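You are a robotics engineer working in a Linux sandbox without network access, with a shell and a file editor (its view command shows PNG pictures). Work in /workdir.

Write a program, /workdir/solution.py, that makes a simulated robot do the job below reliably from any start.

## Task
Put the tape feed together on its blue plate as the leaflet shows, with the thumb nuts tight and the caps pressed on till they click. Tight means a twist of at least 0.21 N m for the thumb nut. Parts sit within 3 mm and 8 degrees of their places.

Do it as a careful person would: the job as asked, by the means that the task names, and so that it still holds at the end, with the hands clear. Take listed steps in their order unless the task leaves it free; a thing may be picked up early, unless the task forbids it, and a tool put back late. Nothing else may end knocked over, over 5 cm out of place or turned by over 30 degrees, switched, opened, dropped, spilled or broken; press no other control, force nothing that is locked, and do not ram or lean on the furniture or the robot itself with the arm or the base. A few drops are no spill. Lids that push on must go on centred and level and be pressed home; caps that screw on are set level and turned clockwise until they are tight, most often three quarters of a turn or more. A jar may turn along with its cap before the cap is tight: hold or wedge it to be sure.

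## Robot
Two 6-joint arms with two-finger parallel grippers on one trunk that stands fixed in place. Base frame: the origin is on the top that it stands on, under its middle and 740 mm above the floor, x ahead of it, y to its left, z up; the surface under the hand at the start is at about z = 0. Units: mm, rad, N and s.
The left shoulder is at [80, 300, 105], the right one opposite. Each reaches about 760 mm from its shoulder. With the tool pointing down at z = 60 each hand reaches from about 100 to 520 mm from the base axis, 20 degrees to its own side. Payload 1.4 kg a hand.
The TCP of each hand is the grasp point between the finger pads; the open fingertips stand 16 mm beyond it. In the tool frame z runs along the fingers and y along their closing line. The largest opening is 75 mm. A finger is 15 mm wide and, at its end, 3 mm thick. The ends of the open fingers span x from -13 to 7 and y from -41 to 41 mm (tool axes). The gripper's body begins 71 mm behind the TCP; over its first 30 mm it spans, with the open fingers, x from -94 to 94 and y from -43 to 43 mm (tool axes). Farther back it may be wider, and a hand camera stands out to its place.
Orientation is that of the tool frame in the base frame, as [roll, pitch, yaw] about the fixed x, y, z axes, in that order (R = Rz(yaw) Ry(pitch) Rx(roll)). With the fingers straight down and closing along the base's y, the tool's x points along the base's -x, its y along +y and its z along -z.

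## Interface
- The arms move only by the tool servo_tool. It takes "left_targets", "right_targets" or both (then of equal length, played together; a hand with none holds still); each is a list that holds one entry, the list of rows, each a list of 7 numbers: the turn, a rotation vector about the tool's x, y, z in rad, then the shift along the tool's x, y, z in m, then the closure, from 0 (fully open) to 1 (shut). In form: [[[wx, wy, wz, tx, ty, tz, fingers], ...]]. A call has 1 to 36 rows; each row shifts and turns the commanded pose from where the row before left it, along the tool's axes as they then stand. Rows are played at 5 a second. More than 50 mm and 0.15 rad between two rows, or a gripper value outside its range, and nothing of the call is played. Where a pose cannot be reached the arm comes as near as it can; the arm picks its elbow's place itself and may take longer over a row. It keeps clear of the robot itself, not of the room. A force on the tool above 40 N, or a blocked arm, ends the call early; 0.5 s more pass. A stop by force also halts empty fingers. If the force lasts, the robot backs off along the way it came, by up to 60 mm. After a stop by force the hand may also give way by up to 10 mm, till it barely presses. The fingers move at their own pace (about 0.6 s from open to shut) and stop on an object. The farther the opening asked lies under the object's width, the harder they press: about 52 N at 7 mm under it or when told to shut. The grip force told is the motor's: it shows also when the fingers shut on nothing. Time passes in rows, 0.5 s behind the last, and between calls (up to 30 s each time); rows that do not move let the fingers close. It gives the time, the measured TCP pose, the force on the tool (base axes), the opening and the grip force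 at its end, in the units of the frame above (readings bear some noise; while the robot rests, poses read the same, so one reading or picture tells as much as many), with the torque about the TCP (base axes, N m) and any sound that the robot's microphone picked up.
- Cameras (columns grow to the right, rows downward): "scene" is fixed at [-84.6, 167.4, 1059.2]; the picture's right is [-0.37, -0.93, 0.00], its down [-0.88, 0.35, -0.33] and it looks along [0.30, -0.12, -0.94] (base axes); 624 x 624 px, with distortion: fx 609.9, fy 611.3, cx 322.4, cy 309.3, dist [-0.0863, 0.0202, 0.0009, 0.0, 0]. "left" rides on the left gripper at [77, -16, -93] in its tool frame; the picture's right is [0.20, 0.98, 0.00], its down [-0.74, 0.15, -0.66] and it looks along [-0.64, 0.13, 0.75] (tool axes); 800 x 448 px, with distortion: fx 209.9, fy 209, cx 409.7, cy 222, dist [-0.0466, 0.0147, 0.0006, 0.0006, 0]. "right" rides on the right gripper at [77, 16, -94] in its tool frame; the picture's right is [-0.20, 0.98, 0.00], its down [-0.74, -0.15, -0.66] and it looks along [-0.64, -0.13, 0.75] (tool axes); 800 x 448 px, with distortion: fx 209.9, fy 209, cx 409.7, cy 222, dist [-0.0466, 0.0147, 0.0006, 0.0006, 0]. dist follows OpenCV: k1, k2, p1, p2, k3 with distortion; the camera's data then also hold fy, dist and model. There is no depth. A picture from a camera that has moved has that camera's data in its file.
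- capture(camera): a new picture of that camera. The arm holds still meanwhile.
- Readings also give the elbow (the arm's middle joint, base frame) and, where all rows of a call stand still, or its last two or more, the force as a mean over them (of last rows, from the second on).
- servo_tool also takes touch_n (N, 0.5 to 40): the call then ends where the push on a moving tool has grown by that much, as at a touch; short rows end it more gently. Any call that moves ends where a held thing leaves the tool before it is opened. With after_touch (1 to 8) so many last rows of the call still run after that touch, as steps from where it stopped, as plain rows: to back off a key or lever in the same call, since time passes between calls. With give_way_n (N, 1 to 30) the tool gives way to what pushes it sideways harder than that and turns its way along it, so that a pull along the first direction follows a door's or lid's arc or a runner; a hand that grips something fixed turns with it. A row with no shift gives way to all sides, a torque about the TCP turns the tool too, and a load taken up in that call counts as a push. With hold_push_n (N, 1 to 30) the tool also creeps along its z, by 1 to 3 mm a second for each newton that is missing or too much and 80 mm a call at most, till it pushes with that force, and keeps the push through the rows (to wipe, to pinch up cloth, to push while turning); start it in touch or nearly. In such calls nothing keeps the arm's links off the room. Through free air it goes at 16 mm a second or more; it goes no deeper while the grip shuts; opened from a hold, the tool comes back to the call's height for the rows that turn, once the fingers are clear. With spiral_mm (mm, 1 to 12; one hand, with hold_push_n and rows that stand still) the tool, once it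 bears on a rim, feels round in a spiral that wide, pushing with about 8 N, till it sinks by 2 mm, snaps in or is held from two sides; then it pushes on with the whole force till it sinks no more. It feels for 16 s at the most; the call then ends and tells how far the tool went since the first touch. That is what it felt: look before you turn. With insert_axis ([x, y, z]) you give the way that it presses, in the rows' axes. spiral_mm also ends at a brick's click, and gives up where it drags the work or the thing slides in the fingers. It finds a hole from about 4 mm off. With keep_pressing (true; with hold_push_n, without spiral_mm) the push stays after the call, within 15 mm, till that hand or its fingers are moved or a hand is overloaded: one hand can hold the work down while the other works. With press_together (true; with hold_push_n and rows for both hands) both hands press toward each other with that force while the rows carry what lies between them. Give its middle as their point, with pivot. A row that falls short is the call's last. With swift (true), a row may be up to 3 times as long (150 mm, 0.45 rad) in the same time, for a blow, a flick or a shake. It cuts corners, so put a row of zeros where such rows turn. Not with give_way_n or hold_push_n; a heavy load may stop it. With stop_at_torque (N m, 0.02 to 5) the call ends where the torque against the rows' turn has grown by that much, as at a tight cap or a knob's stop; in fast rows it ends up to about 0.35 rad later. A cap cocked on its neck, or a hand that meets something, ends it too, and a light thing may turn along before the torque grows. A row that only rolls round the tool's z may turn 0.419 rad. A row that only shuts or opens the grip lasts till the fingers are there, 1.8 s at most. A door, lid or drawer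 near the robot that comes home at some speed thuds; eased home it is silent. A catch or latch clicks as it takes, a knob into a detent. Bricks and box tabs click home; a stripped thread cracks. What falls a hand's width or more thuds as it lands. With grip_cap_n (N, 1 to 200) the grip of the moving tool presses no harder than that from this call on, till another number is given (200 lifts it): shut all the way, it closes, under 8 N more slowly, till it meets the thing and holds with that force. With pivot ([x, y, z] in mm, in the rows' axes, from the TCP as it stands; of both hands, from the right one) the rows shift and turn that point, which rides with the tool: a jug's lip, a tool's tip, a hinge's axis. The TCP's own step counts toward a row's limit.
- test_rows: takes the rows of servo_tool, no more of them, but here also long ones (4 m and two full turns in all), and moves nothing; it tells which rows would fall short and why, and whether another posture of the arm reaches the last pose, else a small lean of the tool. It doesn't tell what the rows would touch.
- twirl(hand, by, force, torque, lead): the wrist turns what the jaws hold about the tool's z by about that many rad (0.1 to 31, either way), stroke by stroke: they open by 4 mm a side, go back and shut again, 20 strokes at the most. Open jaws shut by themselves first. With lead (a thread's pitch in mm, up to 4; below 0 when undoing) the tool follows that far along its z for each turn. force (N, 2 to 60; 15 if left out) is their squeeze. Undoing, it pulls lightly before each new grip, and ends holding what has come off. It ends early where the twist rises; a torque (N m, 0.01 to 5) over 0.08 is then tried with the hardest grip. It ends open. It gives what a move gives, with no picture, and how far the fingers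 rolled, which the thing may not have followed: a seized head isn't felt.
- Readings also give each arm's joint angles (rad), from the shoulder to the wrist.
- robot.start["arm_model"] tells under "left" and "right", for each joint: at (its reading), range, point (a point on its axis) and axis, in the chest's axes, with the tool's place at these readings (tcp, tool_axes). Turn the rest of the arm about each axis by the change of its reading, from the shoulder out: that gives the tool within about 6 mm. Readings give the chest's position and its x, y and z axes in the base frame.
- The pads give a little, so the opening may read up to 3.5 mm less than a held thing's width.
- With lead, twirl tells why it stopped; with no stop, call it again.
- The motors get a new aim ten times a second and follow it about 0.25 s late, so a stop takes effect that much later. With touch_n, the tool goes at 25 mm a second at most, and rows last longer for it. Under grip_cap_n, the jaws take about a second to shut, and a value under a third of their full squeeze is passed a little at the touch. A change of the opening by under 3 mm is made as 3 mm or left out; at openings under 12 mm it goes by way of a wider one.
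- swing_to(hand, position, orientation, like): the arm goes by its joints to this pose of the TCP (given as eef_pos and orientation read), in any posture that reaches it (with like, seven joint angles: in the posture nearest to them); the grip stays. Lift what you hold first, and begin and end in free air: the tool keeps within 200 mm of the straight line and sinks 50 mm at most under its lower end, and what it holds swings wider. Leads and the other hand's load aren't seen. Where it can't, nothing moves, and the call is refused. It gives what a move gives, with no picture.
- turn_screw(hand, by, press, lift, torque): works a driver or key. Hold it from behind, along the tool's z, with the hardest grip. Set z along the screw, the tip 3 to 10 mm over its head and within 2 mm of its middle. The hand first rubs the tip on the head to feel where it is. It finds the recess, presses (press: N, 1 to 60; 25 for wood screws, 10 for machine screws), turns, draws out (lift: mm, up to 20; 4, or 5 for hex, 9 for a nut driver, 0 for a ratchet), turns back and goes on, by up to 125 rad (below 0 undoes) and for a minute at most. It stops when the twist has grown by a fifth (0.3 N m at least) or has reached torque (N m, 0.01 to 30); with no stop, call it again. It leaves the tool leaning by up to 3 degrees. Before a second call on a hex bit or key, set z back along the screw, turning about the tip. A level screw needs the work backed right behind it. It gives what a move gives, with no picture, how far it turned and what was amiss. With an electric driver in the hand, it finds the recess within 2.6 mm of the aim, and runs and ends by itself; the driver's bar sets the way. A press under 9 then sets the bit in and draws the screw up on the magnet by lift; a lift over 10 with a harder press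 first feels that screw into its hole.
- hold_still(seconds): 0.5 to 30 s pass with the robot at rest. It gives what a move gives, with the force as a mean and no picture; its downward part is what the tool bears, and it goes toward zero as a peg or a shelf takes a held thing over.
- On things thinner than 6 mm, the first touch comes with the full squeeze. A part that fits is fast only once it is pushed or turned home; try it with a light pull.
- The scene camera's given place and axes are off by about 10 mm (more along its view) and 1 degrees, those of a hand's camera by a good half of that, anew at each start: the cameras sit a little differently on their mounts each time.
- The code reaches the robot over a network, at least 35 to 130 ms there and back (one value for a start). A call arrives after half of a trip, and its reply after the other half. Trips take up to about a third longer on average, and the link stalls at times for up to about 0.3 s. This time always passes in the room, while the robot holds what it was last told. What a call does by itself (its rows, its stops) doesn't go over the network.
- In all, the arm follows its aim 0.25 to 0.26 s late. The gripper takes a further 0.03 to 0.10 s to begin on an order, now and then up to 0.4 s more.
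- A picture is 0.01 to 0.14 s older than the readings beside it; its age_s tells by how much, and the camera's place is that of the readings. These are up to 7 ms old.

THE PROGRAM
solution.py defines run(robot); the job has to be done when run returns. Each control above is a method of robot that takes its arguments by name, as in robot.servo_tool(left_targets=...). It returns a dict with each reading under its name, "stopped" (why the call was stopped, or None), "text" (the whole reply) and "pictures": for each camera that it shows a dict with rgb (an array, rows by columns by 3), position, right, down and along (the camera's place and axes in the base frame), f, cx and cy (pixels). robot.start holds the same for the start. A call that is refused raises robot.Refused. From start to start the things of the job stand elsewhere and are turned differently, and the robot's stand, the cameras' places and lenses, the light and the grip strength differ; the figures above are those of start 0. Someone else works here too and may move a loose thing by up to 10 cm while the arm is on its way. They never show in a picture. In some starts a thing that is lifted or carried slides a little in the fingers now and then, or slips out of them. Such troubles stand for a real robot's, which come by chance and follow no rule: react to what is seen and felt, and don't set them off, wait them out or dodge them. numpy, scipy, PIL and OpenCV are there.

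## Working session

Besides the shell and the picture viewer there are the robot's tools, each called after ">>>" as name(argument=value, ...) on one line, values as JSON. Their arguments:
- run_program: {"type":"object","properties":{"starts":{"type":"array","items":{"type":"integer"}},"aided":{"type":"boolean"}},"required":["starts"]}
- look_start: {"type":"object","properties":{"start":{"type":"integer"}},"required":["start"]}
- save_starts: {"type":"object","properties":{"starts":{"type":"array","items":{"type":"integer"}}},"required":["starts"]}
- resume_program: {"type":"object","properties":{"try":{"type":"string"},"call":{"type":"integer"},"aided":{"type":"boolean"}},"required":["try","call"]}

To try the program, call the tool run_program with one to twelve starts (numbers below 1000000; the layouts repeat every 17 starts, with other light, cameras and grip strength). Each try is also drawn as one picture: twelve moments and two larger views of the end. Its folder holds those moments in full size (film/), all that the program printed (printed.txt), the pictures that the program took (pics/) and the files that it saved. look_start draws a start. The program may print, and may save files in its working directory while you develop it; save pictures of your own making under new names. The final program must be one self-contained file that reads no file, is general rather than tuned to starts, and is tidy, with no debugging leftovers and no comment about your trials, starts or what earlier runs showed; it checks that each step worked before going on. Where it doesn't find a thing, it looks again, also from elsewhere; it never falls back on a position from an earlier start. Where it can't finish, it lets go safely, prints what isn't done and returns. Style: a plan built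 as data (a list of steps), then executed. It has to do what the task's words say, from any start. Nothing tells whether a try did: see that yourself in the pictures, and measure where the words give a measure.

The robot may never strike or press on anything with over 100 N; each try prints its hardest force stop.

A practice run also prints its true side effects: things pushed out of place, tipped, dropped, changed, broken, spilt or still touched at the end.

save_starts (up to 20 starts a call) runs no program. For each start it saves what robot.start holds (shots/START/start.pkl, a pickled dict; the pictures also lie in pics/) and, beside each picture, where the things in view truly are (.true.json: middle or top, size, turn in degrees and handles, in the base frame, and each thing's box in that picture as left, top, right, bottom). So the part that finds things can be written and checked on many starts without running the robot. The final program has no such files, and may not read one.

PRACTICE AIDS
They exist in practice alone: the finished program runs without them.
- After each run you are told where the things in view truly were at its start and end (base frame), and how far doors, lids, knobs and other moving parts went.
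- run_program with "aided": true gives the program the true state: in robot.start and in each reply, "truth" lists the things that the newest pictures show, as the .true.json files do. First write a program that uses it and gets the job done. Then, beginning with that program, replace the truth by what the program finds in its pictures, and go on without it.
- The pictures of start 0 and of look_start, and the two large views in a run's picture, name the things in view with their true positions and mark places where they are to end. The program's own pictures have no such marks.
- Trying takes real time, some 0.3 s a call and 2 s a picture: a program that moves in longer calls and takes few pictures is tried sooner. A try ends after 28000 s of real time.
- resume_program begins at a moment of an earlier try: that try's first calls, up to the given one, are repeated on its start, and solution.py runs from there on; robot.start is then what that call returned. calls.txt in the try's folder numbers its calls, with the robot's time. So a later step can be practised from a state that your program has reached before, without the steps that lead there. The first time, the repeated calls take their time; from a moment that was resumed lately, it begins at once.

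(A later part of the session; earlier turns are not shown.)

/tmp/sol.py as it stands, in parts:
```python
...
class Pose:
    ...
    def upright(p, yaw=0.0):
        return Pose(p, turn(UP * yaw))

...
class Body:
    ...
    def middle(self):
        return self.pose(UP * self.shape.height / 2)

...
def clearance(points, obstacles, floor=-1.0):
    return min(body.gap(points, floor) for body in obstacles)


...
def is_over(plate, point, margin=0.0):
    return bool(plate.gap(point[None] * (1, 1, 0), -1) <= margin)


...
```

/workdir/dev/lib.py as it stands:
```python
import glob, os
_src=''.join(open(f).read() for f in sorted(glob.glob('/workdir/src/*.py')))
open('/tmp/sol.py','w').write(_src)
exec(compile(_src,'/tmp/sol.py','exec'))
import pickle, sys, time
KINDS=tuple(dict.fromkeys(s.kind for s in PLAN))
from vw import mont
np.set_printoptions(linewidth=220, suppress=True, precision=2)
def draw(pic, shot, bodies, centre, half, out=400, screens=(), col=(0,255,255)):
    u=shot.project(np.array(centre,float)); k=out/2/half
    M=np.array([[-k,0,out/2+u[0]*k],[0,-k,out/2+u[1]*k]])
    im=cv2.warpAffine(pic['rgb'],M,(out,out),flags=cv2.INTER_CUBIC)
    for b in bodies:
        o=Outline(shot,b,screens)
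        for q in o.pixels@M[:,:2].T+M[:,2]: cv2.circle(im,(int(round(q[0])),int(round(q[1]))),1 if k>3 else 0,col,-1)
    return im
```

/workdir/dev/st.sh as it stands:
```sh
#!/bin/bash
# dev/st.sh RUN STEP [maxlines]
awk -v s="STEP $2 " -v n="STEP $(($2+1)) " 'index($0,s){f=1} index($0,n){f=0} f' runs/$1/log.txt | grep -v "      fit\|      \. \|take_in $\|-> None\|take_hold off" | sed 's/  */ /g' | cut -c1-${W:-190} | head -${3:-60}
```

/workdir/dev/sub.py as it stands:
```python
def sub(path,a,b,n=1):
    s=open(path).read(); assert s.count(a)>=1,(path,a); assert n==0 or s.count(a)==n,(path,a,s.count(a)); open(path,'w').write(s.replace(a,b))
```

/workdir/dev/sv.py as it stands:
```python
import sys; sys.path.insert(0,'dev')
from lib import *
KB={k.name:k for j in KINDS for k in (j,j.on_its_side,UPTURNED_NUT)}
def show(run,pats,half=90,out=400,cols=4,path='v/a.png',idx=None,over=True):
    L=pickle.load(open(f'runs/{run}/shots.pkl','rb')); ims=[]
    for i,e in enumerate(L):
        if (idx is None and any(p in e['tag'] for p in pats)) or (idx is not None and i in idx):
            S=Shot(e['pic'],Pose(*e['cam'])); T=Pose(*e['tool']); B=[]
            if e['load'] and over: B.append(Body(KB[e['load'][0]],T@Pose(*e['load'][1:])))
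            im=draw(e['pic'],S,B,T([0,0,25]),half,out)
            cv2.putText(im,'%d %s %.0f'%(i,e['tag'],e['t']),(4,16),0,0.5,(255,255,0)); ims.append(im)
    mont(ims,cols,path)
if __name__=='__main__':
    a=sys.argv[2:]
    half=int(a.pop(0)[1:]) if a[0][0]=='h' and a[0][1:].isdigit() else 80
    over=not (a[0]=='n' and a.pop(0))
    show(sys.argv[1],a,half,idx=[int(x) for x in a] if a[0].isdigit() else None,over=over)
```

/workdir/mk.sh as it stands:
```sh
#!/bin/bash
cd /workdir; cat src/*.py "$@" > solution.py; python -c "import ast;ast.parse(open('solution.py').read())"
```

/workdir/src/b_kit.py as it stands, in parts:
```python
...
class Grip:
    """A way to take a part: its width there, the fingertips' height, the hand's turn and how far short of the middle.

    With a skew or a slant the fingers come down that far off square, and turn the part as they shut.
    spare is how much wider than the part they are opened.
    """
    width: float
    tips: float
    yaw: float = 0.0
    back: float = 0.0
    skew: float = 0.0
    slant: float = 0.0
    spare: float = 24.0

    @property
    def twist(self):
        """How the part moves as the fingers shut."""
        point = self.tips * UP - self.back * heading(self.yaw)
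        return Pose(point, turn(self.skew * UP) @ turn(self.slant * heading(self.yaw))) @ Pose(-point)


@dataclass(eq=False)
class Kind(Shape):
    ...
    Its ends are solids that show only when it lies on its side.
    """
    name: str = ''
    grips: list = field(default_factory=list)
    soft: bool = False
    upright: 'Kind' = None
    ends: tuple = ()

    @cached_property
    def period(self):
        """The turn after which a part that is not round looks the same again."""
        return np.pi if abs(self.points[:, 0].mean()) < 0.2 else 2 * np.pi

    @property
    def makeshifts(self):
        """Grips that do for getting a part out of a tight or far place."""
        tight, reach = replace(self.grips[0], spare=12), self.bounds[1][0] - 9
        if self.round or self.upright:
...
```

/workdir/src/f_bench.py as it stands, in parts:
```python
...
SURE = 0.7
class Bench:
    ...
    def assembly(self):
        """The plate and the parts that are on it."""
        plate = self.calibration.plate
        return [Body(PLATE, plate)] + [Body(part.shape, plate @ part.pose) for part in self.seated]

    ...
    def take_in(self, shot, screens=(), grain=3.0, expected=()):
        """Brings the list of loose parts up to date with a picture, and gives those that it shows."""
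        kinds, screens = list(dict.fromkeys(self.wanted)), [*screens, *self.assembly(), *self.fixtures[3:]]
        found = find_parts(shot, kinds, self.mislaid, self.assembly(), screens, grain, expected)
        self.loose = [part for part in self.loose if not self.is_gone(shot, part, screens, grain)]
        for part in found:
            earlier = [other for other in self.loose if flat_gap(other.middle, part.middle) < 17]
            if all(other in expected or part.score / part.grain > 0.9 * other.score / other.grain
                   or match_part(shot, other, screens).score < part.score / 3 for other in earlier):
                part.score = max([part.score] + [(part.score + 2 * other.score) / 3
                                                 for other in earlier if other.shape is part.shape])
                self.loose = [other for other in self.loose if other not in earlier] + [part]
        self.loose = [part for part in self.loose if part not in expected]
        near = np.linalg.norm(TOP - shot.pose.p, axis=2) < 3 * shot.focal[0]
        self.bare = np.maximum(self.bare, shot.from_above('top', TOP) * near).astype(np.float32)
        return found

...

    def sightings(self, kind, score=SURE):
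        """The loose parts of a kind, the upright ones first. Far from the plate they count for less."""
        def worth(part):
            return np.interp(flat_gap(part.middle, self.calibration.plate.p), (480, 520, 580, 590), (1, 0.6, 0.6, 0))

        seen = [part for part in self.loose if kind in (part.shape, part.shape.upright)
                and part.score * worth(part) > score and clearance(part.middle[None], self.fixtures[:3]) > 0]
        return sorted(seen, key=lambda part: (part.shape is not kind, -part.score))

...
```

View /workdir/v/a.png

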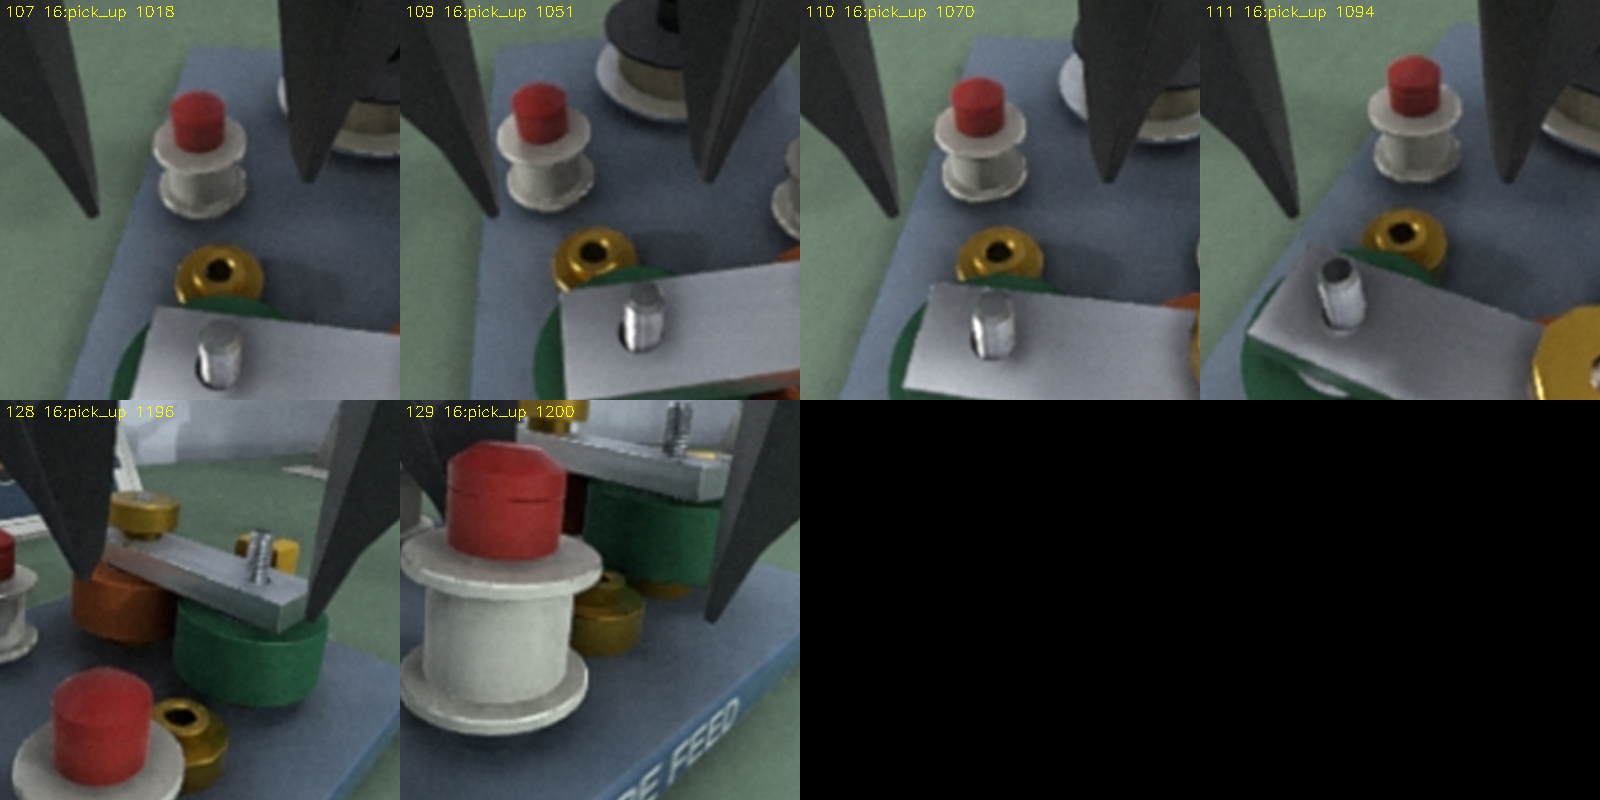

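```bash
cd /workdir && cat dev/resume.py; cat dev/cases.txt; grep -n "left the tool" runs/050_start98/calls.txt | cut -c1-200; awk '$1+0>=0' runs/050_start98/calls.txt | grep -n " 100[0-9]\.\| 99[89]\." | cut -c1-160 | head -20; grep -n "upright" src/*.py | grep -v "Pose.upright" | cut -c1-170
```

```text
# experiment: go on from the end of a failed try
CASES=eval(open('/workdir/dev/cases.txt').read())
def _run(robot):
    now=robot.hold_still(seconds=0.5)
    k,first,last,_,src=min(CASES,key=lambda c:abs(c[3]-now['time_s']))
    class R: start=pickle.load(open(f'/workdir/shots/{k}/start.pkl','rb'))
    bench=Bench(R,[s.kind for s in PLAN]); bench.robot=robot
    for hand in bench.hands: hand.robot=robot; hand.reply=now; hand.command=hand.read
    for s in PLAN[:first]: bench.tick_off(s.kind,s.place)
    c=pickle.load(open(f'/workdir/runs/{src}/cal.pkl','rb')); BENCH[0]=bench; Calibration.add=lambda *a:None
    bench.calibration.values=c['values']; bench.calibration.first_plate=Pose(*c['first']); bench.scene.pose=Pose(*c['scene_pose']); bench.bare=c['bare']
    bench.fixtures.append(Body(LEAFLET,Pose(*c['leaflet']))); pickle.dump(c,open('cal.pkl','wb'))
    bench.survey(PLAN[first].kind)
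    try:
        for s in PLAN[first:last+1]: carry_out(bench,s)
        print('done')
    except Mishap as m:
        print('FAILED',m); log('FAILED',m); bench.park()
        SHOTS.append(dict(SHOTS[-1],pic=bench.robot.capture(camera='scene')['pictures']['scene'],cam=_pk(bench.scene.pose),tag=TAG[0]+':scene'))
    withdraw(bench)
[(7, 9, 9, 851.7, '038_start7'), (9, 10, 10, 1335.1, '038_start9'), (14, 9, 9, 596.8, '038_start14'), (13, 14, 16, 999.9, '038_start13'), (5, 7, 7, 644.6, '037_start5'), (11, 16, 16, 1295.6, '038_start11')]734:734 1000.1 s servo_tool
735:735 1001.1 s servo_tool
736:736 1001.9 s servo_tool
737:737 1007.6 s servo_tool
738:738 1007.7 s capture
src/a_geometry.py:54:    """The turn that swings the lower end of an upright thing toward that bearing."""
src/a_geometry.py:71:    def upright(p, yaw=0.0):
src/a_geometry.py:129:    """An upright cylinder."""
src/b_kit.py:54:    """A kind of part, with the origin in the middle of its foot. One that lies on its side knows its upright kind.
src/b_kit.py:61:    upright: 'Kind' = None
src/b_kit.py:73:        if self.round or self.upright:
src/b_kit.py:108:                    [Grip(27.5, 2)], upright=NUT)
src/c_vision.py:340:    yield from (guesses[i] for i in np.argsort(-likeness)[:4 if kind.upright else 1] if likeness[i] > 0.4)
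src/f_bench.py:42:        self.loose = [part for part in self.loose if (part.shape.upright or part.shape) in self.wanted]
src/f_bench.py:166:        """The loose parts of a kind, the upright ones first. Far from the plate they count for less."""
src/f_bench.py:170:        seen = [part for part in self.loose if kind in (part.shape, part.shape.upright)
src/g_plan.py:4:# A part on its side is taken with one of these leans and left with the other; from there it drops upright.
src/g_plan.py:42:        """The pose in which this hold leaves a part that lay on its side to drop upright, or None."""
src/g_plan.py:44:        if not self.kind.upright or abs(self.tool.R[0, 2] + np.sin(lean)) > 0.01:
src/g_plan.py:183:    gives = {hold: at_righting(bench, hold) if kind.upright else at_post(bench, hold, step, nearest)
src/g_plan.py:187:                  part, hold, take.pose, gives[hold].pose, not kind.upright) for take, hold, part in takes]
src/h_steps.py:54:    play = 8 if hold.kind.upright or pose.leans else 0
src/h_steps.py:91:    """Leaves the held part on the top, if it touches down within the leeway. One that is left raised drops upright."""
src/h_steps.py:100:        bench.loose.append(Part(hold.kind.upright, spot, 1.0, 3.0))
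```

```bash
cd /workdir && python - <<'E'
import sys
sys.path.insert(0,'dev')
from sub import sub
sub('src/b_kit.py', """    @cached_property
    def period(self):""", '''    @property
    def family(self):
        """The kind as it is when upright."""
        return self.upright or self

    @cached_property
    def period(self):''')
sub('src/f_bench.py', "if (part.shape.upright or part.shape) in self.wanted]", "if part.shape.family in self.wanted]")
sub('src/f_bench.py', """        seen = [part for part in self.loose if kind in (part.shape, part.shape.upright)
                and part.score * worth(part) > score and clearance(part.middle[None], self.fixtures[:3]) > 0]
""", """        seen = [part for part in self.loose if part.shape.family is kind and part.score * worth(part) > score
                and clearance(part.middle[None], self.fixtures[:3]) > 0]
""")
sub('src/f_bench.py', "for other in earlier if other.shape is part.shape])", "for other in earlier if other.shape.family is part.shape.family])")
sub('src/f_bench.py', """        self.loose = [part for part in self.loose if part not in expected]
""", """        self.loose = [part for part in self.loose if part not in expected]
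        self.loose = [part for part in self.loose if not self.is_surplus(part)]
""")
sub('src/f_bench.py', """    def sightings(self, kind, score=SURE):""", '''    def is_surplus(self, part):
        """Whether this is a doubtful sighting on the plate, of a kind whose parts have all been found."""
        return (part.score <= SURE and is_over(self.assembly()[0], part.middle)
                and len(self.sightings(part.shape.family)) >= self.wanted.count(part.shape.family))

    def sightings(self, kind, score=SURE):''')
E
awk 'length>120 {print FILENAME":"FNR": "length": "$0}' src/*.py; ls shots | tr '\n' ' '; grep -n "1295\.\|129[0-9]\.[0-9] s" runs/038_start11/calls.txt | tail -5; tail -3 runs/038_start11/calls.txt
```

```text
0 1 10 100 101 102 103 104 105 106 107 108 109 11 110 111 112 113 114 115 116 12 13 14 15 16 2 29 3 33 4 40 41 42 43 44 45 46 47 48 49 5 50 51 52 53 54 55 56 57 58 59 6 67 68 7 70 8 80 84 9 884:884 1291.3 s servo_tool
885:885 1292.3 s servo_tool
886:886 1295.6 s servo_tool
887:887 1295.8 s capture
888:888 1297.8 s test_rows
1277 2324.0 s capture
1278 2329.3 s servo_tool
1279 2329.4 s capture
```

>>> save_starts(starts=[98])

```text
shots/98: start.pkl, pics/000_scene.true.json, pics/000_right.true.json, pics/000_left.true.json
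```

```bash
cd /workdir && echo "[(98,16,16,1007.6,'050_start98'), (11, 16, 16, 1295.6, '038_start11')]" > dev/cases.txt && ./mk.sh dev/trace.py dev/resume.py
```

```text
(no output)
```

>>> resume_program(try="050_start98", call=737)

```text
start 98: the program ran to its end; ended at 1351 s after 181 calls; force stops 0; side effects: none; picture: runs/052_start98/film.png
truly, at the start (base frame, mm): brake washer middle [235.0, -10.0, 4.0], turned -100.0 degrees; reel platter middle [113.0, 96.0, 12.0], turned 32.0 degrees; small tape reel middle [487.0, 154.0, 10.0], turned -83.0 degrees; keeper disc middle [453.0, 244.0, 8.0], turned -97.0 degrees; roller bush middle [494.0, -45.0, 5.0], turned 166.0 degrees; roller bush middle [222.0, -99.0, 5.0], turned -125.0 degrees; drive roller middle [401.0, -281.0, 11.0], turned 60.0 degrees; pinch roller middle [545.0, -328.0, 11.0], turned -118.0 degrees; roller bridge middle [102.0, -157.0, 5.0], turned 62.0 degrees; guide roller middle [202.0, 159.0, 12.0], turned 1.0 degrees; guide roller middle [471.0, -174.0, 12.0], turned -57.0 degrees; tape guide middle [226.0, -275.0, 20.0], turned -68.0 degrees; thumb nut middle [212.0, 87.0, 8.0], turned -132.0 degrees; thumb nut middle [512.0, 75.0, 8.0], turned 150.0 degrees; thumb nut middle [208.0, -177.0, 8.0], turned -58.0 degrees; post cap middle [481.0, -318.0, 8.0], turned 64.0 degrees
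truly, at the end (base frame, mm): reel platter middle [379.0, 100.0, 31.0], turned 73.0 degrees; small tape reel middle [380.0, 101.0, 32.0], turned -96.0 degrees; keeper disc middle [380.0, 101.0, 51.0], turned -119.0 degrees; drive roller middle [338.0, -47.0, 33.0], turned 54.0 degrees; pinch roller middle [392.0, -46.0, 33.0], turned -75.0 degrees; roller bridge middle [364.0, -46.0, 50.0], turned 90.0 degrees; guide roller middle [410.0, 8.0, 32.0], turned -34.0 degrees; guide roller middle [317.0, 38.0, 32.0], turned -20.0 degrees; tape guide middle [364.0, -96.0, 32.0], turned 90.0 degrees; thumb nut middle [380.0, 100.0, 66.0], turned -142.0 degrees; thumb nut middle [338.0, -46.0, 62.0], turned -18.0 degrees; thumb nut middle [392.0, -46.0, 62.0], turned -79.0 degrees; post cap middle [317.0, 38.0, 53.0], turned 120.0 degrees; post cap middle [410.0, 8.0, 53.0], turned 83.0 degrees; purple sample box middle [235.0, -575.0, 9.0], turned 0.0 degrees; white mailer left inner wall middle [110.0, -601.0, 2.0], turned to 0.0 degrees (shut 90.0, open 0.0)
truly, parts that move: white mailer left inner wall turns from 90 (shut) to 0 (open) degrees: 0 at the start, 0 to 0 on the way, 0 at the end; white mailer left outer wall turns from 90 (shut) to 0 (open) degrees: -0 at the start, -0 to -0 on the way, -0 at the end
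thumb nut on the near axle: the thumb nut is not where it was seen before
thumb nut on the near axle: the upturned thumb nut is not between the fingers
thumb nut on the near axle: the thumb nut is not where it was seen before
thumb nut on the near axle: the upturned thumb nut is not between the fingers
thumb nut on the near axle: the thumb nut is not where it was seen before
thumb nut on the near axle: the thumb nut is not where it was seen before
done
```

>>> resume_program(try="038_start11", call=886)

```text
start 11: the program ran to its end; ended at 2896 s after 583 calls; force stops 0; side effects: none; picture: runs/053_start11/film.png
truly, at the start (base frame, mm): brake washer middle [236.0, 4.0, 4.0], turned 152.0 degrees; reel platter middle [186.0, -140.0, 12.0], turned -168.0 degrees; small tape reel middle [481.0, -43.0, 10.0], turned 96.0 degrees; keeper disc middle [240.0, 187.0, 8.0], turned 151.0 degrees; roller bush middle [345.0, -525.0, 5.0], turned -137.0 degrees; roller bush middle [362.0, -430.0, 5.0], turned 60.0 degrees; drive roller middle [570.0, -485.0, 11.0], turned 171.0 degrees; pinch roller middle [269.0, -429.0, 11.0], turned -47.0 degrees; roller bridge middle [428.0, -512.0, 5.0], turned -176.0 degrees; guide roller middle [457.0, -203.0, 12.0], turned 76.0 degrees; guide roller middle [191.0, -260.0, 12.0], turned 17.0 degrees; tape guide middle [602.0, -351.0, 20.0], turned 148.0 degrees; thumb nut middle [290.0, -267.0, 8.0], turned 2.0 degrees; thumb nut middle [359.0, -268.0, 8.0], turned 1.0 degrees; thumb nut middle [199.0, -435.0, 8.0], turned 26.0 degrees; post cap middle [337.0, -331.0, 8.0], turned -13.0 degrees
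truly, at the end (base frame, mm): reel platter middle [380.0, -1.0, 31.0], turned -179.0 degrees; keeper disc middle [380.0, 0.0, 51.0], turned 122.0 degrees; drive roller middle [338.0, -147.0, 33.0], turned -151.0 degrees; pinch roller middle [391.0, -146.0, 33.0], turned 26.0 degrees; roller bridge middle [366.0, -147.0, 50.0], turned -90.0 degrees; guide roller middle [410.0, -92.0, 32.0], turned 124.0 degrees; guide roller middle [317.0, -63.0, 32.0], turned 73.0 degrees; tape guide middle [366.0, -196.0, 32.0], turned 90.0 degrees; thumb nut middle [339.0, -146.0, 63.0], turned -153.0 degrees; thumb nut middle [380.0, 0.0, 66.0], turned -4.0 degrees; thumb nut middle [392.0, -146.0, 62.0], turned 78.0 degrees; post cap middle [410.0, -92.0, 53.0], turned -7.0 degrees; post cap middle [317.0, -62.0, 53.0], turned -162.0 degrees; purple sample box middle [235.0, -675.0, 9.0], turned 0.0 degrees; white mailer left inner wall middle [110.0, -701.0, 2.0], turned to 0.0 degrees (shut 90.0, open 0.0); long partition middle [229.0, 385.0, 17.0], turned -90.0 degrees
truly, parts that move: white mailer left inner wall turns from 90 (shut) to 0 (open) degrees: 0 at the start, 0 to 0 on the way, 0 at the end
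thumb nut on the near axle: the thumb nut is not where it was seen before
thumb nut on the near axle: the thumb nut does not get tight
thumb nut on the near axle: the thumb nut does not get tight
thumb nut on the near axle: the thumb nut does not get tight
thumb nut on the near axle: the thumb nut does not get tight
thumb nut on the near axle: the thumb nut does not get tight
FAILED the thumb nut is not home
```

```bash
cd /workdir && W=230 dev/st.sh 052_start98 16 60 | grep -v "shot .*search"; echo; W=200 dev/st.sh 053_start11 16 40 | grep -v "shot .*search"
```

```text
 1011 STEP 16 thumb nut on the near axle
 1011 allowed_move -> cost 1.2 right lean 0.00 grip(27.5,0) from [332.3 -17.3 11.8] yaw 1.88 score 0.98 to [339.1 -61.4 54.6] yaw 0.71 final True
 1021 shot 0 16:pick_up
 1021 take_in upturned thumb nut 332,-19 0.87
 1021 pick_up !! Mishap('the thumb nut is not where it was seen before')
 1032 allowed_move -> cost 6.8 left lean 0.36 grip(27.5,0,LYING) from [332.1 -19.2 14.1] yaw -1.40 score 0.87 to [340. 200. 0.] yaw -0.34 final False
 1038 shot 1 16:pick_up
 1038 take_in upturned thumb nut 331,-16 0.80
 1043 shot 2 16:pick_up
 1043 pick_up !! Mishap('the upturned thumb nut is not between the fingers')
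 1050 take_in thumb nut 332,-17 1.00 | thumb nut on its side 355,422 0.40
 1050 allowed_move -> cost 1.5 right lean 0.24 grip(27.5,0) from [332.3 -17.4 11.8] yaw 1.61 score 1.00 to [339.1 -61.4 54.6] yaw 0.71 final True
 1061 shot 3 16:pick_up
 1061 take_in upturned thumb nut 332,-18 0.81
 1061 pick_up !! Mishap('the thumb nut is not where it was seen before')
 1064 allowed_move -> cost 6.9 right lean 0.24 grip(27.5,0,LYING) from [332. -17.9 12.5] yaw 1.88 score 0.81 to [140. 25. 0.] yaw 1.33 final False
 1067 shot 4 16:pick_up
 1067 take_in upturned thumb nut 331,-18 0.71
 1071 shot 5 16:pick_up
 1071 pick_up !! Mishap('the upturned thumb nut is not between the fingers')
 1078 take_in thumb nut 332,-17 1.00
 1078 allowed_move -> cost 2.9 right lean 0.00 grip(27.5,0) from [332.3 -17.3 11.8] yaw 1.61 score 1.00 to [339.1 -61.4 54.6] yaw 0.71 final True
 1088 shot 6 16:pick_up
 1088 take_in upturned thumb nut 332,-18 0.89
 1088 pick_up !! Mishap('the thumb nut is not where it was seen before')
 1099 allowed_move -> cost 7.4 left lean 0.48 grip(27.5,0,LYING) from [331.6 -18. 13.7] yaw -1.13 score 0.89 to [340. 200. 0.] yaw -0.34 final False
 1105 shot 7 16:pick_up
 1105 take_in upturned thumb nut 331,-17 0.81
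 1109 shot 8 16:pick_up
 1113 shot 9 16:pick_up
 1122 lower -> 0.03
 1125 allowed_move -> cost 2.4 left lean 0.57 grip(27.5,0,LYING) from [340. 200. 0.] yaw 1.01 score 1.00 to [190. 25. 12.9] yaw -1.13 final False
 1132 shot 10 16:pick_up
 1132 take_in upturned thumb nut 336,200 0.99
 1135 shot 11 16:pick_up
 1138 shot 12 16:pick_up
 1152 lower -> 0.96
 1161 allowed_move -> cost 0.4 right lean 0.00 grip(27.5,0) from [190. 25. 0.] yaw 1.19 score 1.00 to [339.1 -61.4 54.6] yaw 0.71 final True
 1168 shot 13 16:pick_up
 1168 take_in thumb nut 178,52 0.92
 1168 pick_up !! Mishap('the thumb nut is not where it was seen before')
 1170 allowed_move -> cost 0.3 right lean 0.00 grip(27.5,0) from [177.9 52.4 0.7] yaw 1.25 score 0.92 to [339.1 -61.4 54.6] yaw 0.71 final True
 1172 shot 14 16:pick_up
 1172 take_in thumb nut 177,52 0.92
 1177 shot 15 16:pick_up
 1182 shot 16 16:pick_up
 1185 shot 17 16:thread_on
 1192 lower -> 0.33
 1192 thread_on -> [338.5 -60.7 55.8] yaw 0.44
 1331 >> stopped in row 26 (right hand): the torque grew by the amount asked; the commanded pose is now the measured one ['stopped in row 26 (right hand): the torque grew by the amount asked; the commanded pose is now the measured
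 1340 tighten -> True
 1346 shot 18 16:height_on_post
 1346 height_on_post -> 0.48
 1351 END

 1303 STEP 16 thumb nut on the near axle
 1303 allowed_move -> cost 1.9 right lean 0.00 grip(27.5,0) from [389.2 -72.4 15. ] yaw -0.73 score 0.88 to [ 333.5 -144.8 54.6] yaw 0.52 final True
 1313 shot 0 16:pick_up
 1313 take_in thumb nut 394,-80 0.81 | thumb nut 358,-164 0.52
 1313 pick_up !! Mishap('the thumb nut is not where it was seen before')
 1318 allowed_move -> cost 2.7 right lean 0.20 grip(27.5,0) from [393.8 -80.5 13.7] yaw -0.75 score 0.81 to [ 333.5 -144.8 54.6] yaw 1.60 final True
 1321 shot 1 16:pick_up
 1321 take_in thumb nut 389,-75 0.78
 1327 shot 2 16:pick_up
 1334 shot 3 16:pick_up
 1342 shot 4 16:thread_on
 1350 lower -> -2.02
 1350 thread_on -> [ 332. -145.4 54.9] yaw 1.60
 1647 screw_down !! Mishap('the thumb nut does not get tight')
 1653 shot 5 16:height_on_post
 1653 height_on_post -> -0.29
 1659 lower -> -8.29
 1959 screw_down !! Mishap('the thumb nut does not get tight')
 1964 shot 6 16:height_on_post
 1964 height_on_post -> 0.59
 1971 lower -> -7.42
 2268 screw_down !! Mishap('the thumb nut does not get tight')
 2274 shot 7 16:height_on_post
 2274 height_on_post -> -0.36
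 2280 lower -> -8.35
 2577 screw_down !! Mishap('the thumb nut does not get tight')
 2582 shot 8 16:height_on_post
 2582 height_on_post -> 0.39
 2590 lower -> -7.61
 2885 screw_down !! Mishap('the thumb nut does not get tight')
 2890 shot 9 16:height_on_post
 2890 height_on_post -> 0.80
 2890 Traceback (most recent call last):
 File "solution.py", line 2130, in carry_out
 try: _carry_out(bench,step)
 ~~~~~~~~~~^^^^^^^^^^^^
 File "solution.py", line 2013, in carry_out
 raise Mishap(f'the {step.kind.name} is not home')
<run_path>.Mishap: the thumb nut is not home
```

```bash
cd /workdir && python dev/sv.py 053_start11 0 1 2 3 4 5 9 2>&1 | tail -2; grep -n "fit " runs/053_start11/log.txt | head -12 | cut -c1-150;  awk '/thread_on -> /{f=1} f' runs/053_start11/log.txt | grep "  \. " | cut -c1-175 | awk 'NR<=8 || NR%25==0' | head -24
```

```text
15:  1327       fit thumb nut sup 0.78 col 1.00 sh 1.00 moved [ 1.  -0.4  1.3  1.2 -3.5  1.5]
18:  1334       fit thumb nut sup 0.83 col 0.99 sh 0.88 moved [-1.2  1.2 -0.7  1.4  0.7  0.3]
21:  1342       fit thumb nut sup 0.88 col 1.00 sh 0.87 moved [-0.1  0.1  0.2  2.2  0.3 -0. ]
22:  1342       fit plate sup 0.85 col 0.98 sh 0.31 moved [-1.9 -0.5  0.2 -0.   0.3  0.2]
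149:  1653       fit plate sup 0.85 col 0.97 sh 0.33 moved [-0.7 -2.3 -0.2  0.   0.4 -0.1]
150:  1653       fit thumb nut sup 0.86 col 1.00 sh 1.00 moved [ 0.9  0.3 -0.3  0.1  0.7 -0. ]
284:  1964       fit plate sup 0.82 col 0.95 sh 0.33 moved [-0.8 -2.  -0.5 -0.   0.2 -0. ]
285:  1964       fit thumb nut sup 0.90 col 1.00 sh 1.00 moved [ 1.4 -0.   0.6  0.4  0.8 -0. ]
424:  2274       fit plate sup 0.85 col 0.95 sh 0.33 moved [-0.6 -1.8 -0.3  0.1  0.2 -0.1]
425:  2274       fit thumb nut sup 0.92 col 1.00 sh 1.00 moved [ 1.1  0.2 -0.4  0.3  1.  -0. ]
559:  2582       fit plate sup 0.83 col 0.96 sh 0.33 moved [-0.5 -1.8 -0.4 -0.   0.2 -0.2]
560:  2582       fit thumb nut sup 0.90 col 1.00 sh 1.00 moved [ 0.6  0.2  0.4  0.   0.8 -0. ]
  1356       . 25 p [-28.3 -69.5  83.3] yaw -1.56 lag [0.3 1.  2.5] F [2.6, 1.1, 0.5] T [0.0, -0.03, 0.03] op 26.5 50.6
  1357       . 1 p [-28.8 -69.7  83.1] yaw -1.59 lag [-0.2  0.8  2.4] F [3.9, 0.0, 0.7] T [0.04, -0.02, 0.04] op 45.5 0.1
  1361       . 19 p [-33.1 -66.4  87.3] yaw 2.59 lag [-1.5 -1.4  0.1] F [1.7, 3.3, 0.6] T [-0.01, -0.02, -0.06] op 45.5 0.0
  1362       . 1 p [-33.  -66.4  82.4] yaw 2.60 lag [-2.9 -2.8  0.3] F [1.0, 1.0, 0.2] T [0.01, 0.03, -0.01] op 45.5 0.0
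  1364       . 1 p [-30.2 -63.5  82.1] yaw 2.61 lag [ 1.3  1.5 -0.1] F [-3.1, -1.9, -0.4] T [0.02, -0.06, 0.01] op 26.0 50.3
  1371       . 33 p [-28.4 -69.1  81.7] yaw -1.56 lag [0.1 1.4 1.5] F [2.3, 0.8, 0.6] T [-0.02, 0.0, -0.02] op 26.0 50.0
  1372       . 1 p [-29.4 -69.9  81.2] yaw -1.58 lag [-0.8  0.6  1. ] F [3.4, 1.1, 0.3] T [0.01, 0.01, 0.03] op 46.0 0.2
  1376       . 19 p [-31.8 -64.8  85.8] yaw 2.59 lag [-0.2  0.2 -0.5] F [2.7, 2.0, 1.4] T [-0.02, 0.03, -0.02] op 46.0 0.1
  1425       . 1 p [-30.7 -64.9  78.9] yaw 2.61 lag [ 0.5 -2.9 -0.7] F [0.9, 1.4, 1.0] T [-0.07, -0.04, 0.0] op 45.5 0.1
  1502       . 19 p [-31.6 -66.4  81.6] yaw 2.58 lag [ 0.1 -1.3 -0.4] F [1.1, 1.0, -0.3] T [-0.03, 0.01, -0.02] op 46.0 0.1
  1568       . 1 p [-29.8 -64.2  76.9] yaw 2.60 lag [ 0.7  0.4 -1. ] F [1.2, 1.3, 0.2] T [-0.02, -0.04, -0.02] op 26.8 42.1
  1647       . 1 p [-30.2 -63.2  76.3] yaw 2.61 lag [ 1.2  1.6 -1. ] F [1.9, 3.3, 2.3] T [-0.06, 0.05, -0.01] op 26.8 50.7
  1712       . 1 p [-27.8 -69.5  75.3] yaw -1.59 lag [0.8 1.1 0.3] F [-1.0, -0.3, 0.0] T [0.07, 0.02, 0.0] op 45.8 0.1
  1791       . 33 p [-27.7 -68.2  76.2] yaw -1.56 lag [0.8 2.4 1.2] F [1.7, -1.0, 5.8] T [-0.07, 0.0, 0.09] op 26.5 51.3
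  1863       . 1 p [-29.8 -63.2  76.3] yaw 2.61 lag [ 1.6  1.7 -1.3] F [-0.5, 0.3, -1.0] T [-0.02, 0.02, 0.02] op 26.8 50.9
  1942       . 19 p [-33.4 -66.2  79.3] yaw 2.58 lag [-1.9 -1.1 -2.6] F [1.0, 2.5, 0.8] T [-0.02, 0.02, -0.03] op 45.8 0.0
  1998       . 19 p [-32.1 -66.6  82. ] yaw 2.59 lag [-0.5 -1.6 -0. ] F [1.6, 3.4, -0.1] T [-0.07, 0.02, -0.06] op 45.8 0.1
  2072       . 1 p [-27.7 -68.9  75.6] yaw -1.58 lag [0.8 1.7 0.6] F [0.3, -0.6, -0.3] T [0.01, 0.04, -0.05] op 45.8 0.0
  2142       . 1 p [-31.4 -64.1  76.4] yaw 2.61 lag [-0.5 -1.7 -2.5] F [0.1, 0.5, -0.1] T [-0.02, 0.02, -0.01] op 45.5 0.1
  2220       . 19 p [-32.4 -65.2  81.6] yaw 2.59 lag [-0.8 -0.1 -0.3] F [2.4, 2.7, 1.0] T [-0.02, 0.02, -0.01] op 45.0 0.1
  2278       . 1 p [-29.1 -62.4  83.4] yaw 1.60 lag [-4.1 -1.8  2.1] F [0.0, 0.4, 0.6] T [-0.06, -0.01, 0.02] op 51.7 0.1
  2353       . 19 p [-32.5 -65.8  80.7] yaw 2.58 lag [-0.9 -0.8 -1.3] F [1.7, 2.8, -0.1] T [-0.06, 0.03, -0.07] op 45.8 0.0
  2426       . 33 p [-28.2 -68.5  76. ] yaw -1.56 lag [0.4 2.  1. ] F [2.0, -1.9, 4.3] T [-0.03, 0.04, 0.03] op 26.8 40.8
  2505       . 33 p [-27.6 -69.1  76.5] yaw -1.57 lag [0.8 1.5 1.5] F [2.0, -0.7, 3.2] T [-0.08, -0.02, 0.05] op 26.5 50.9
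```

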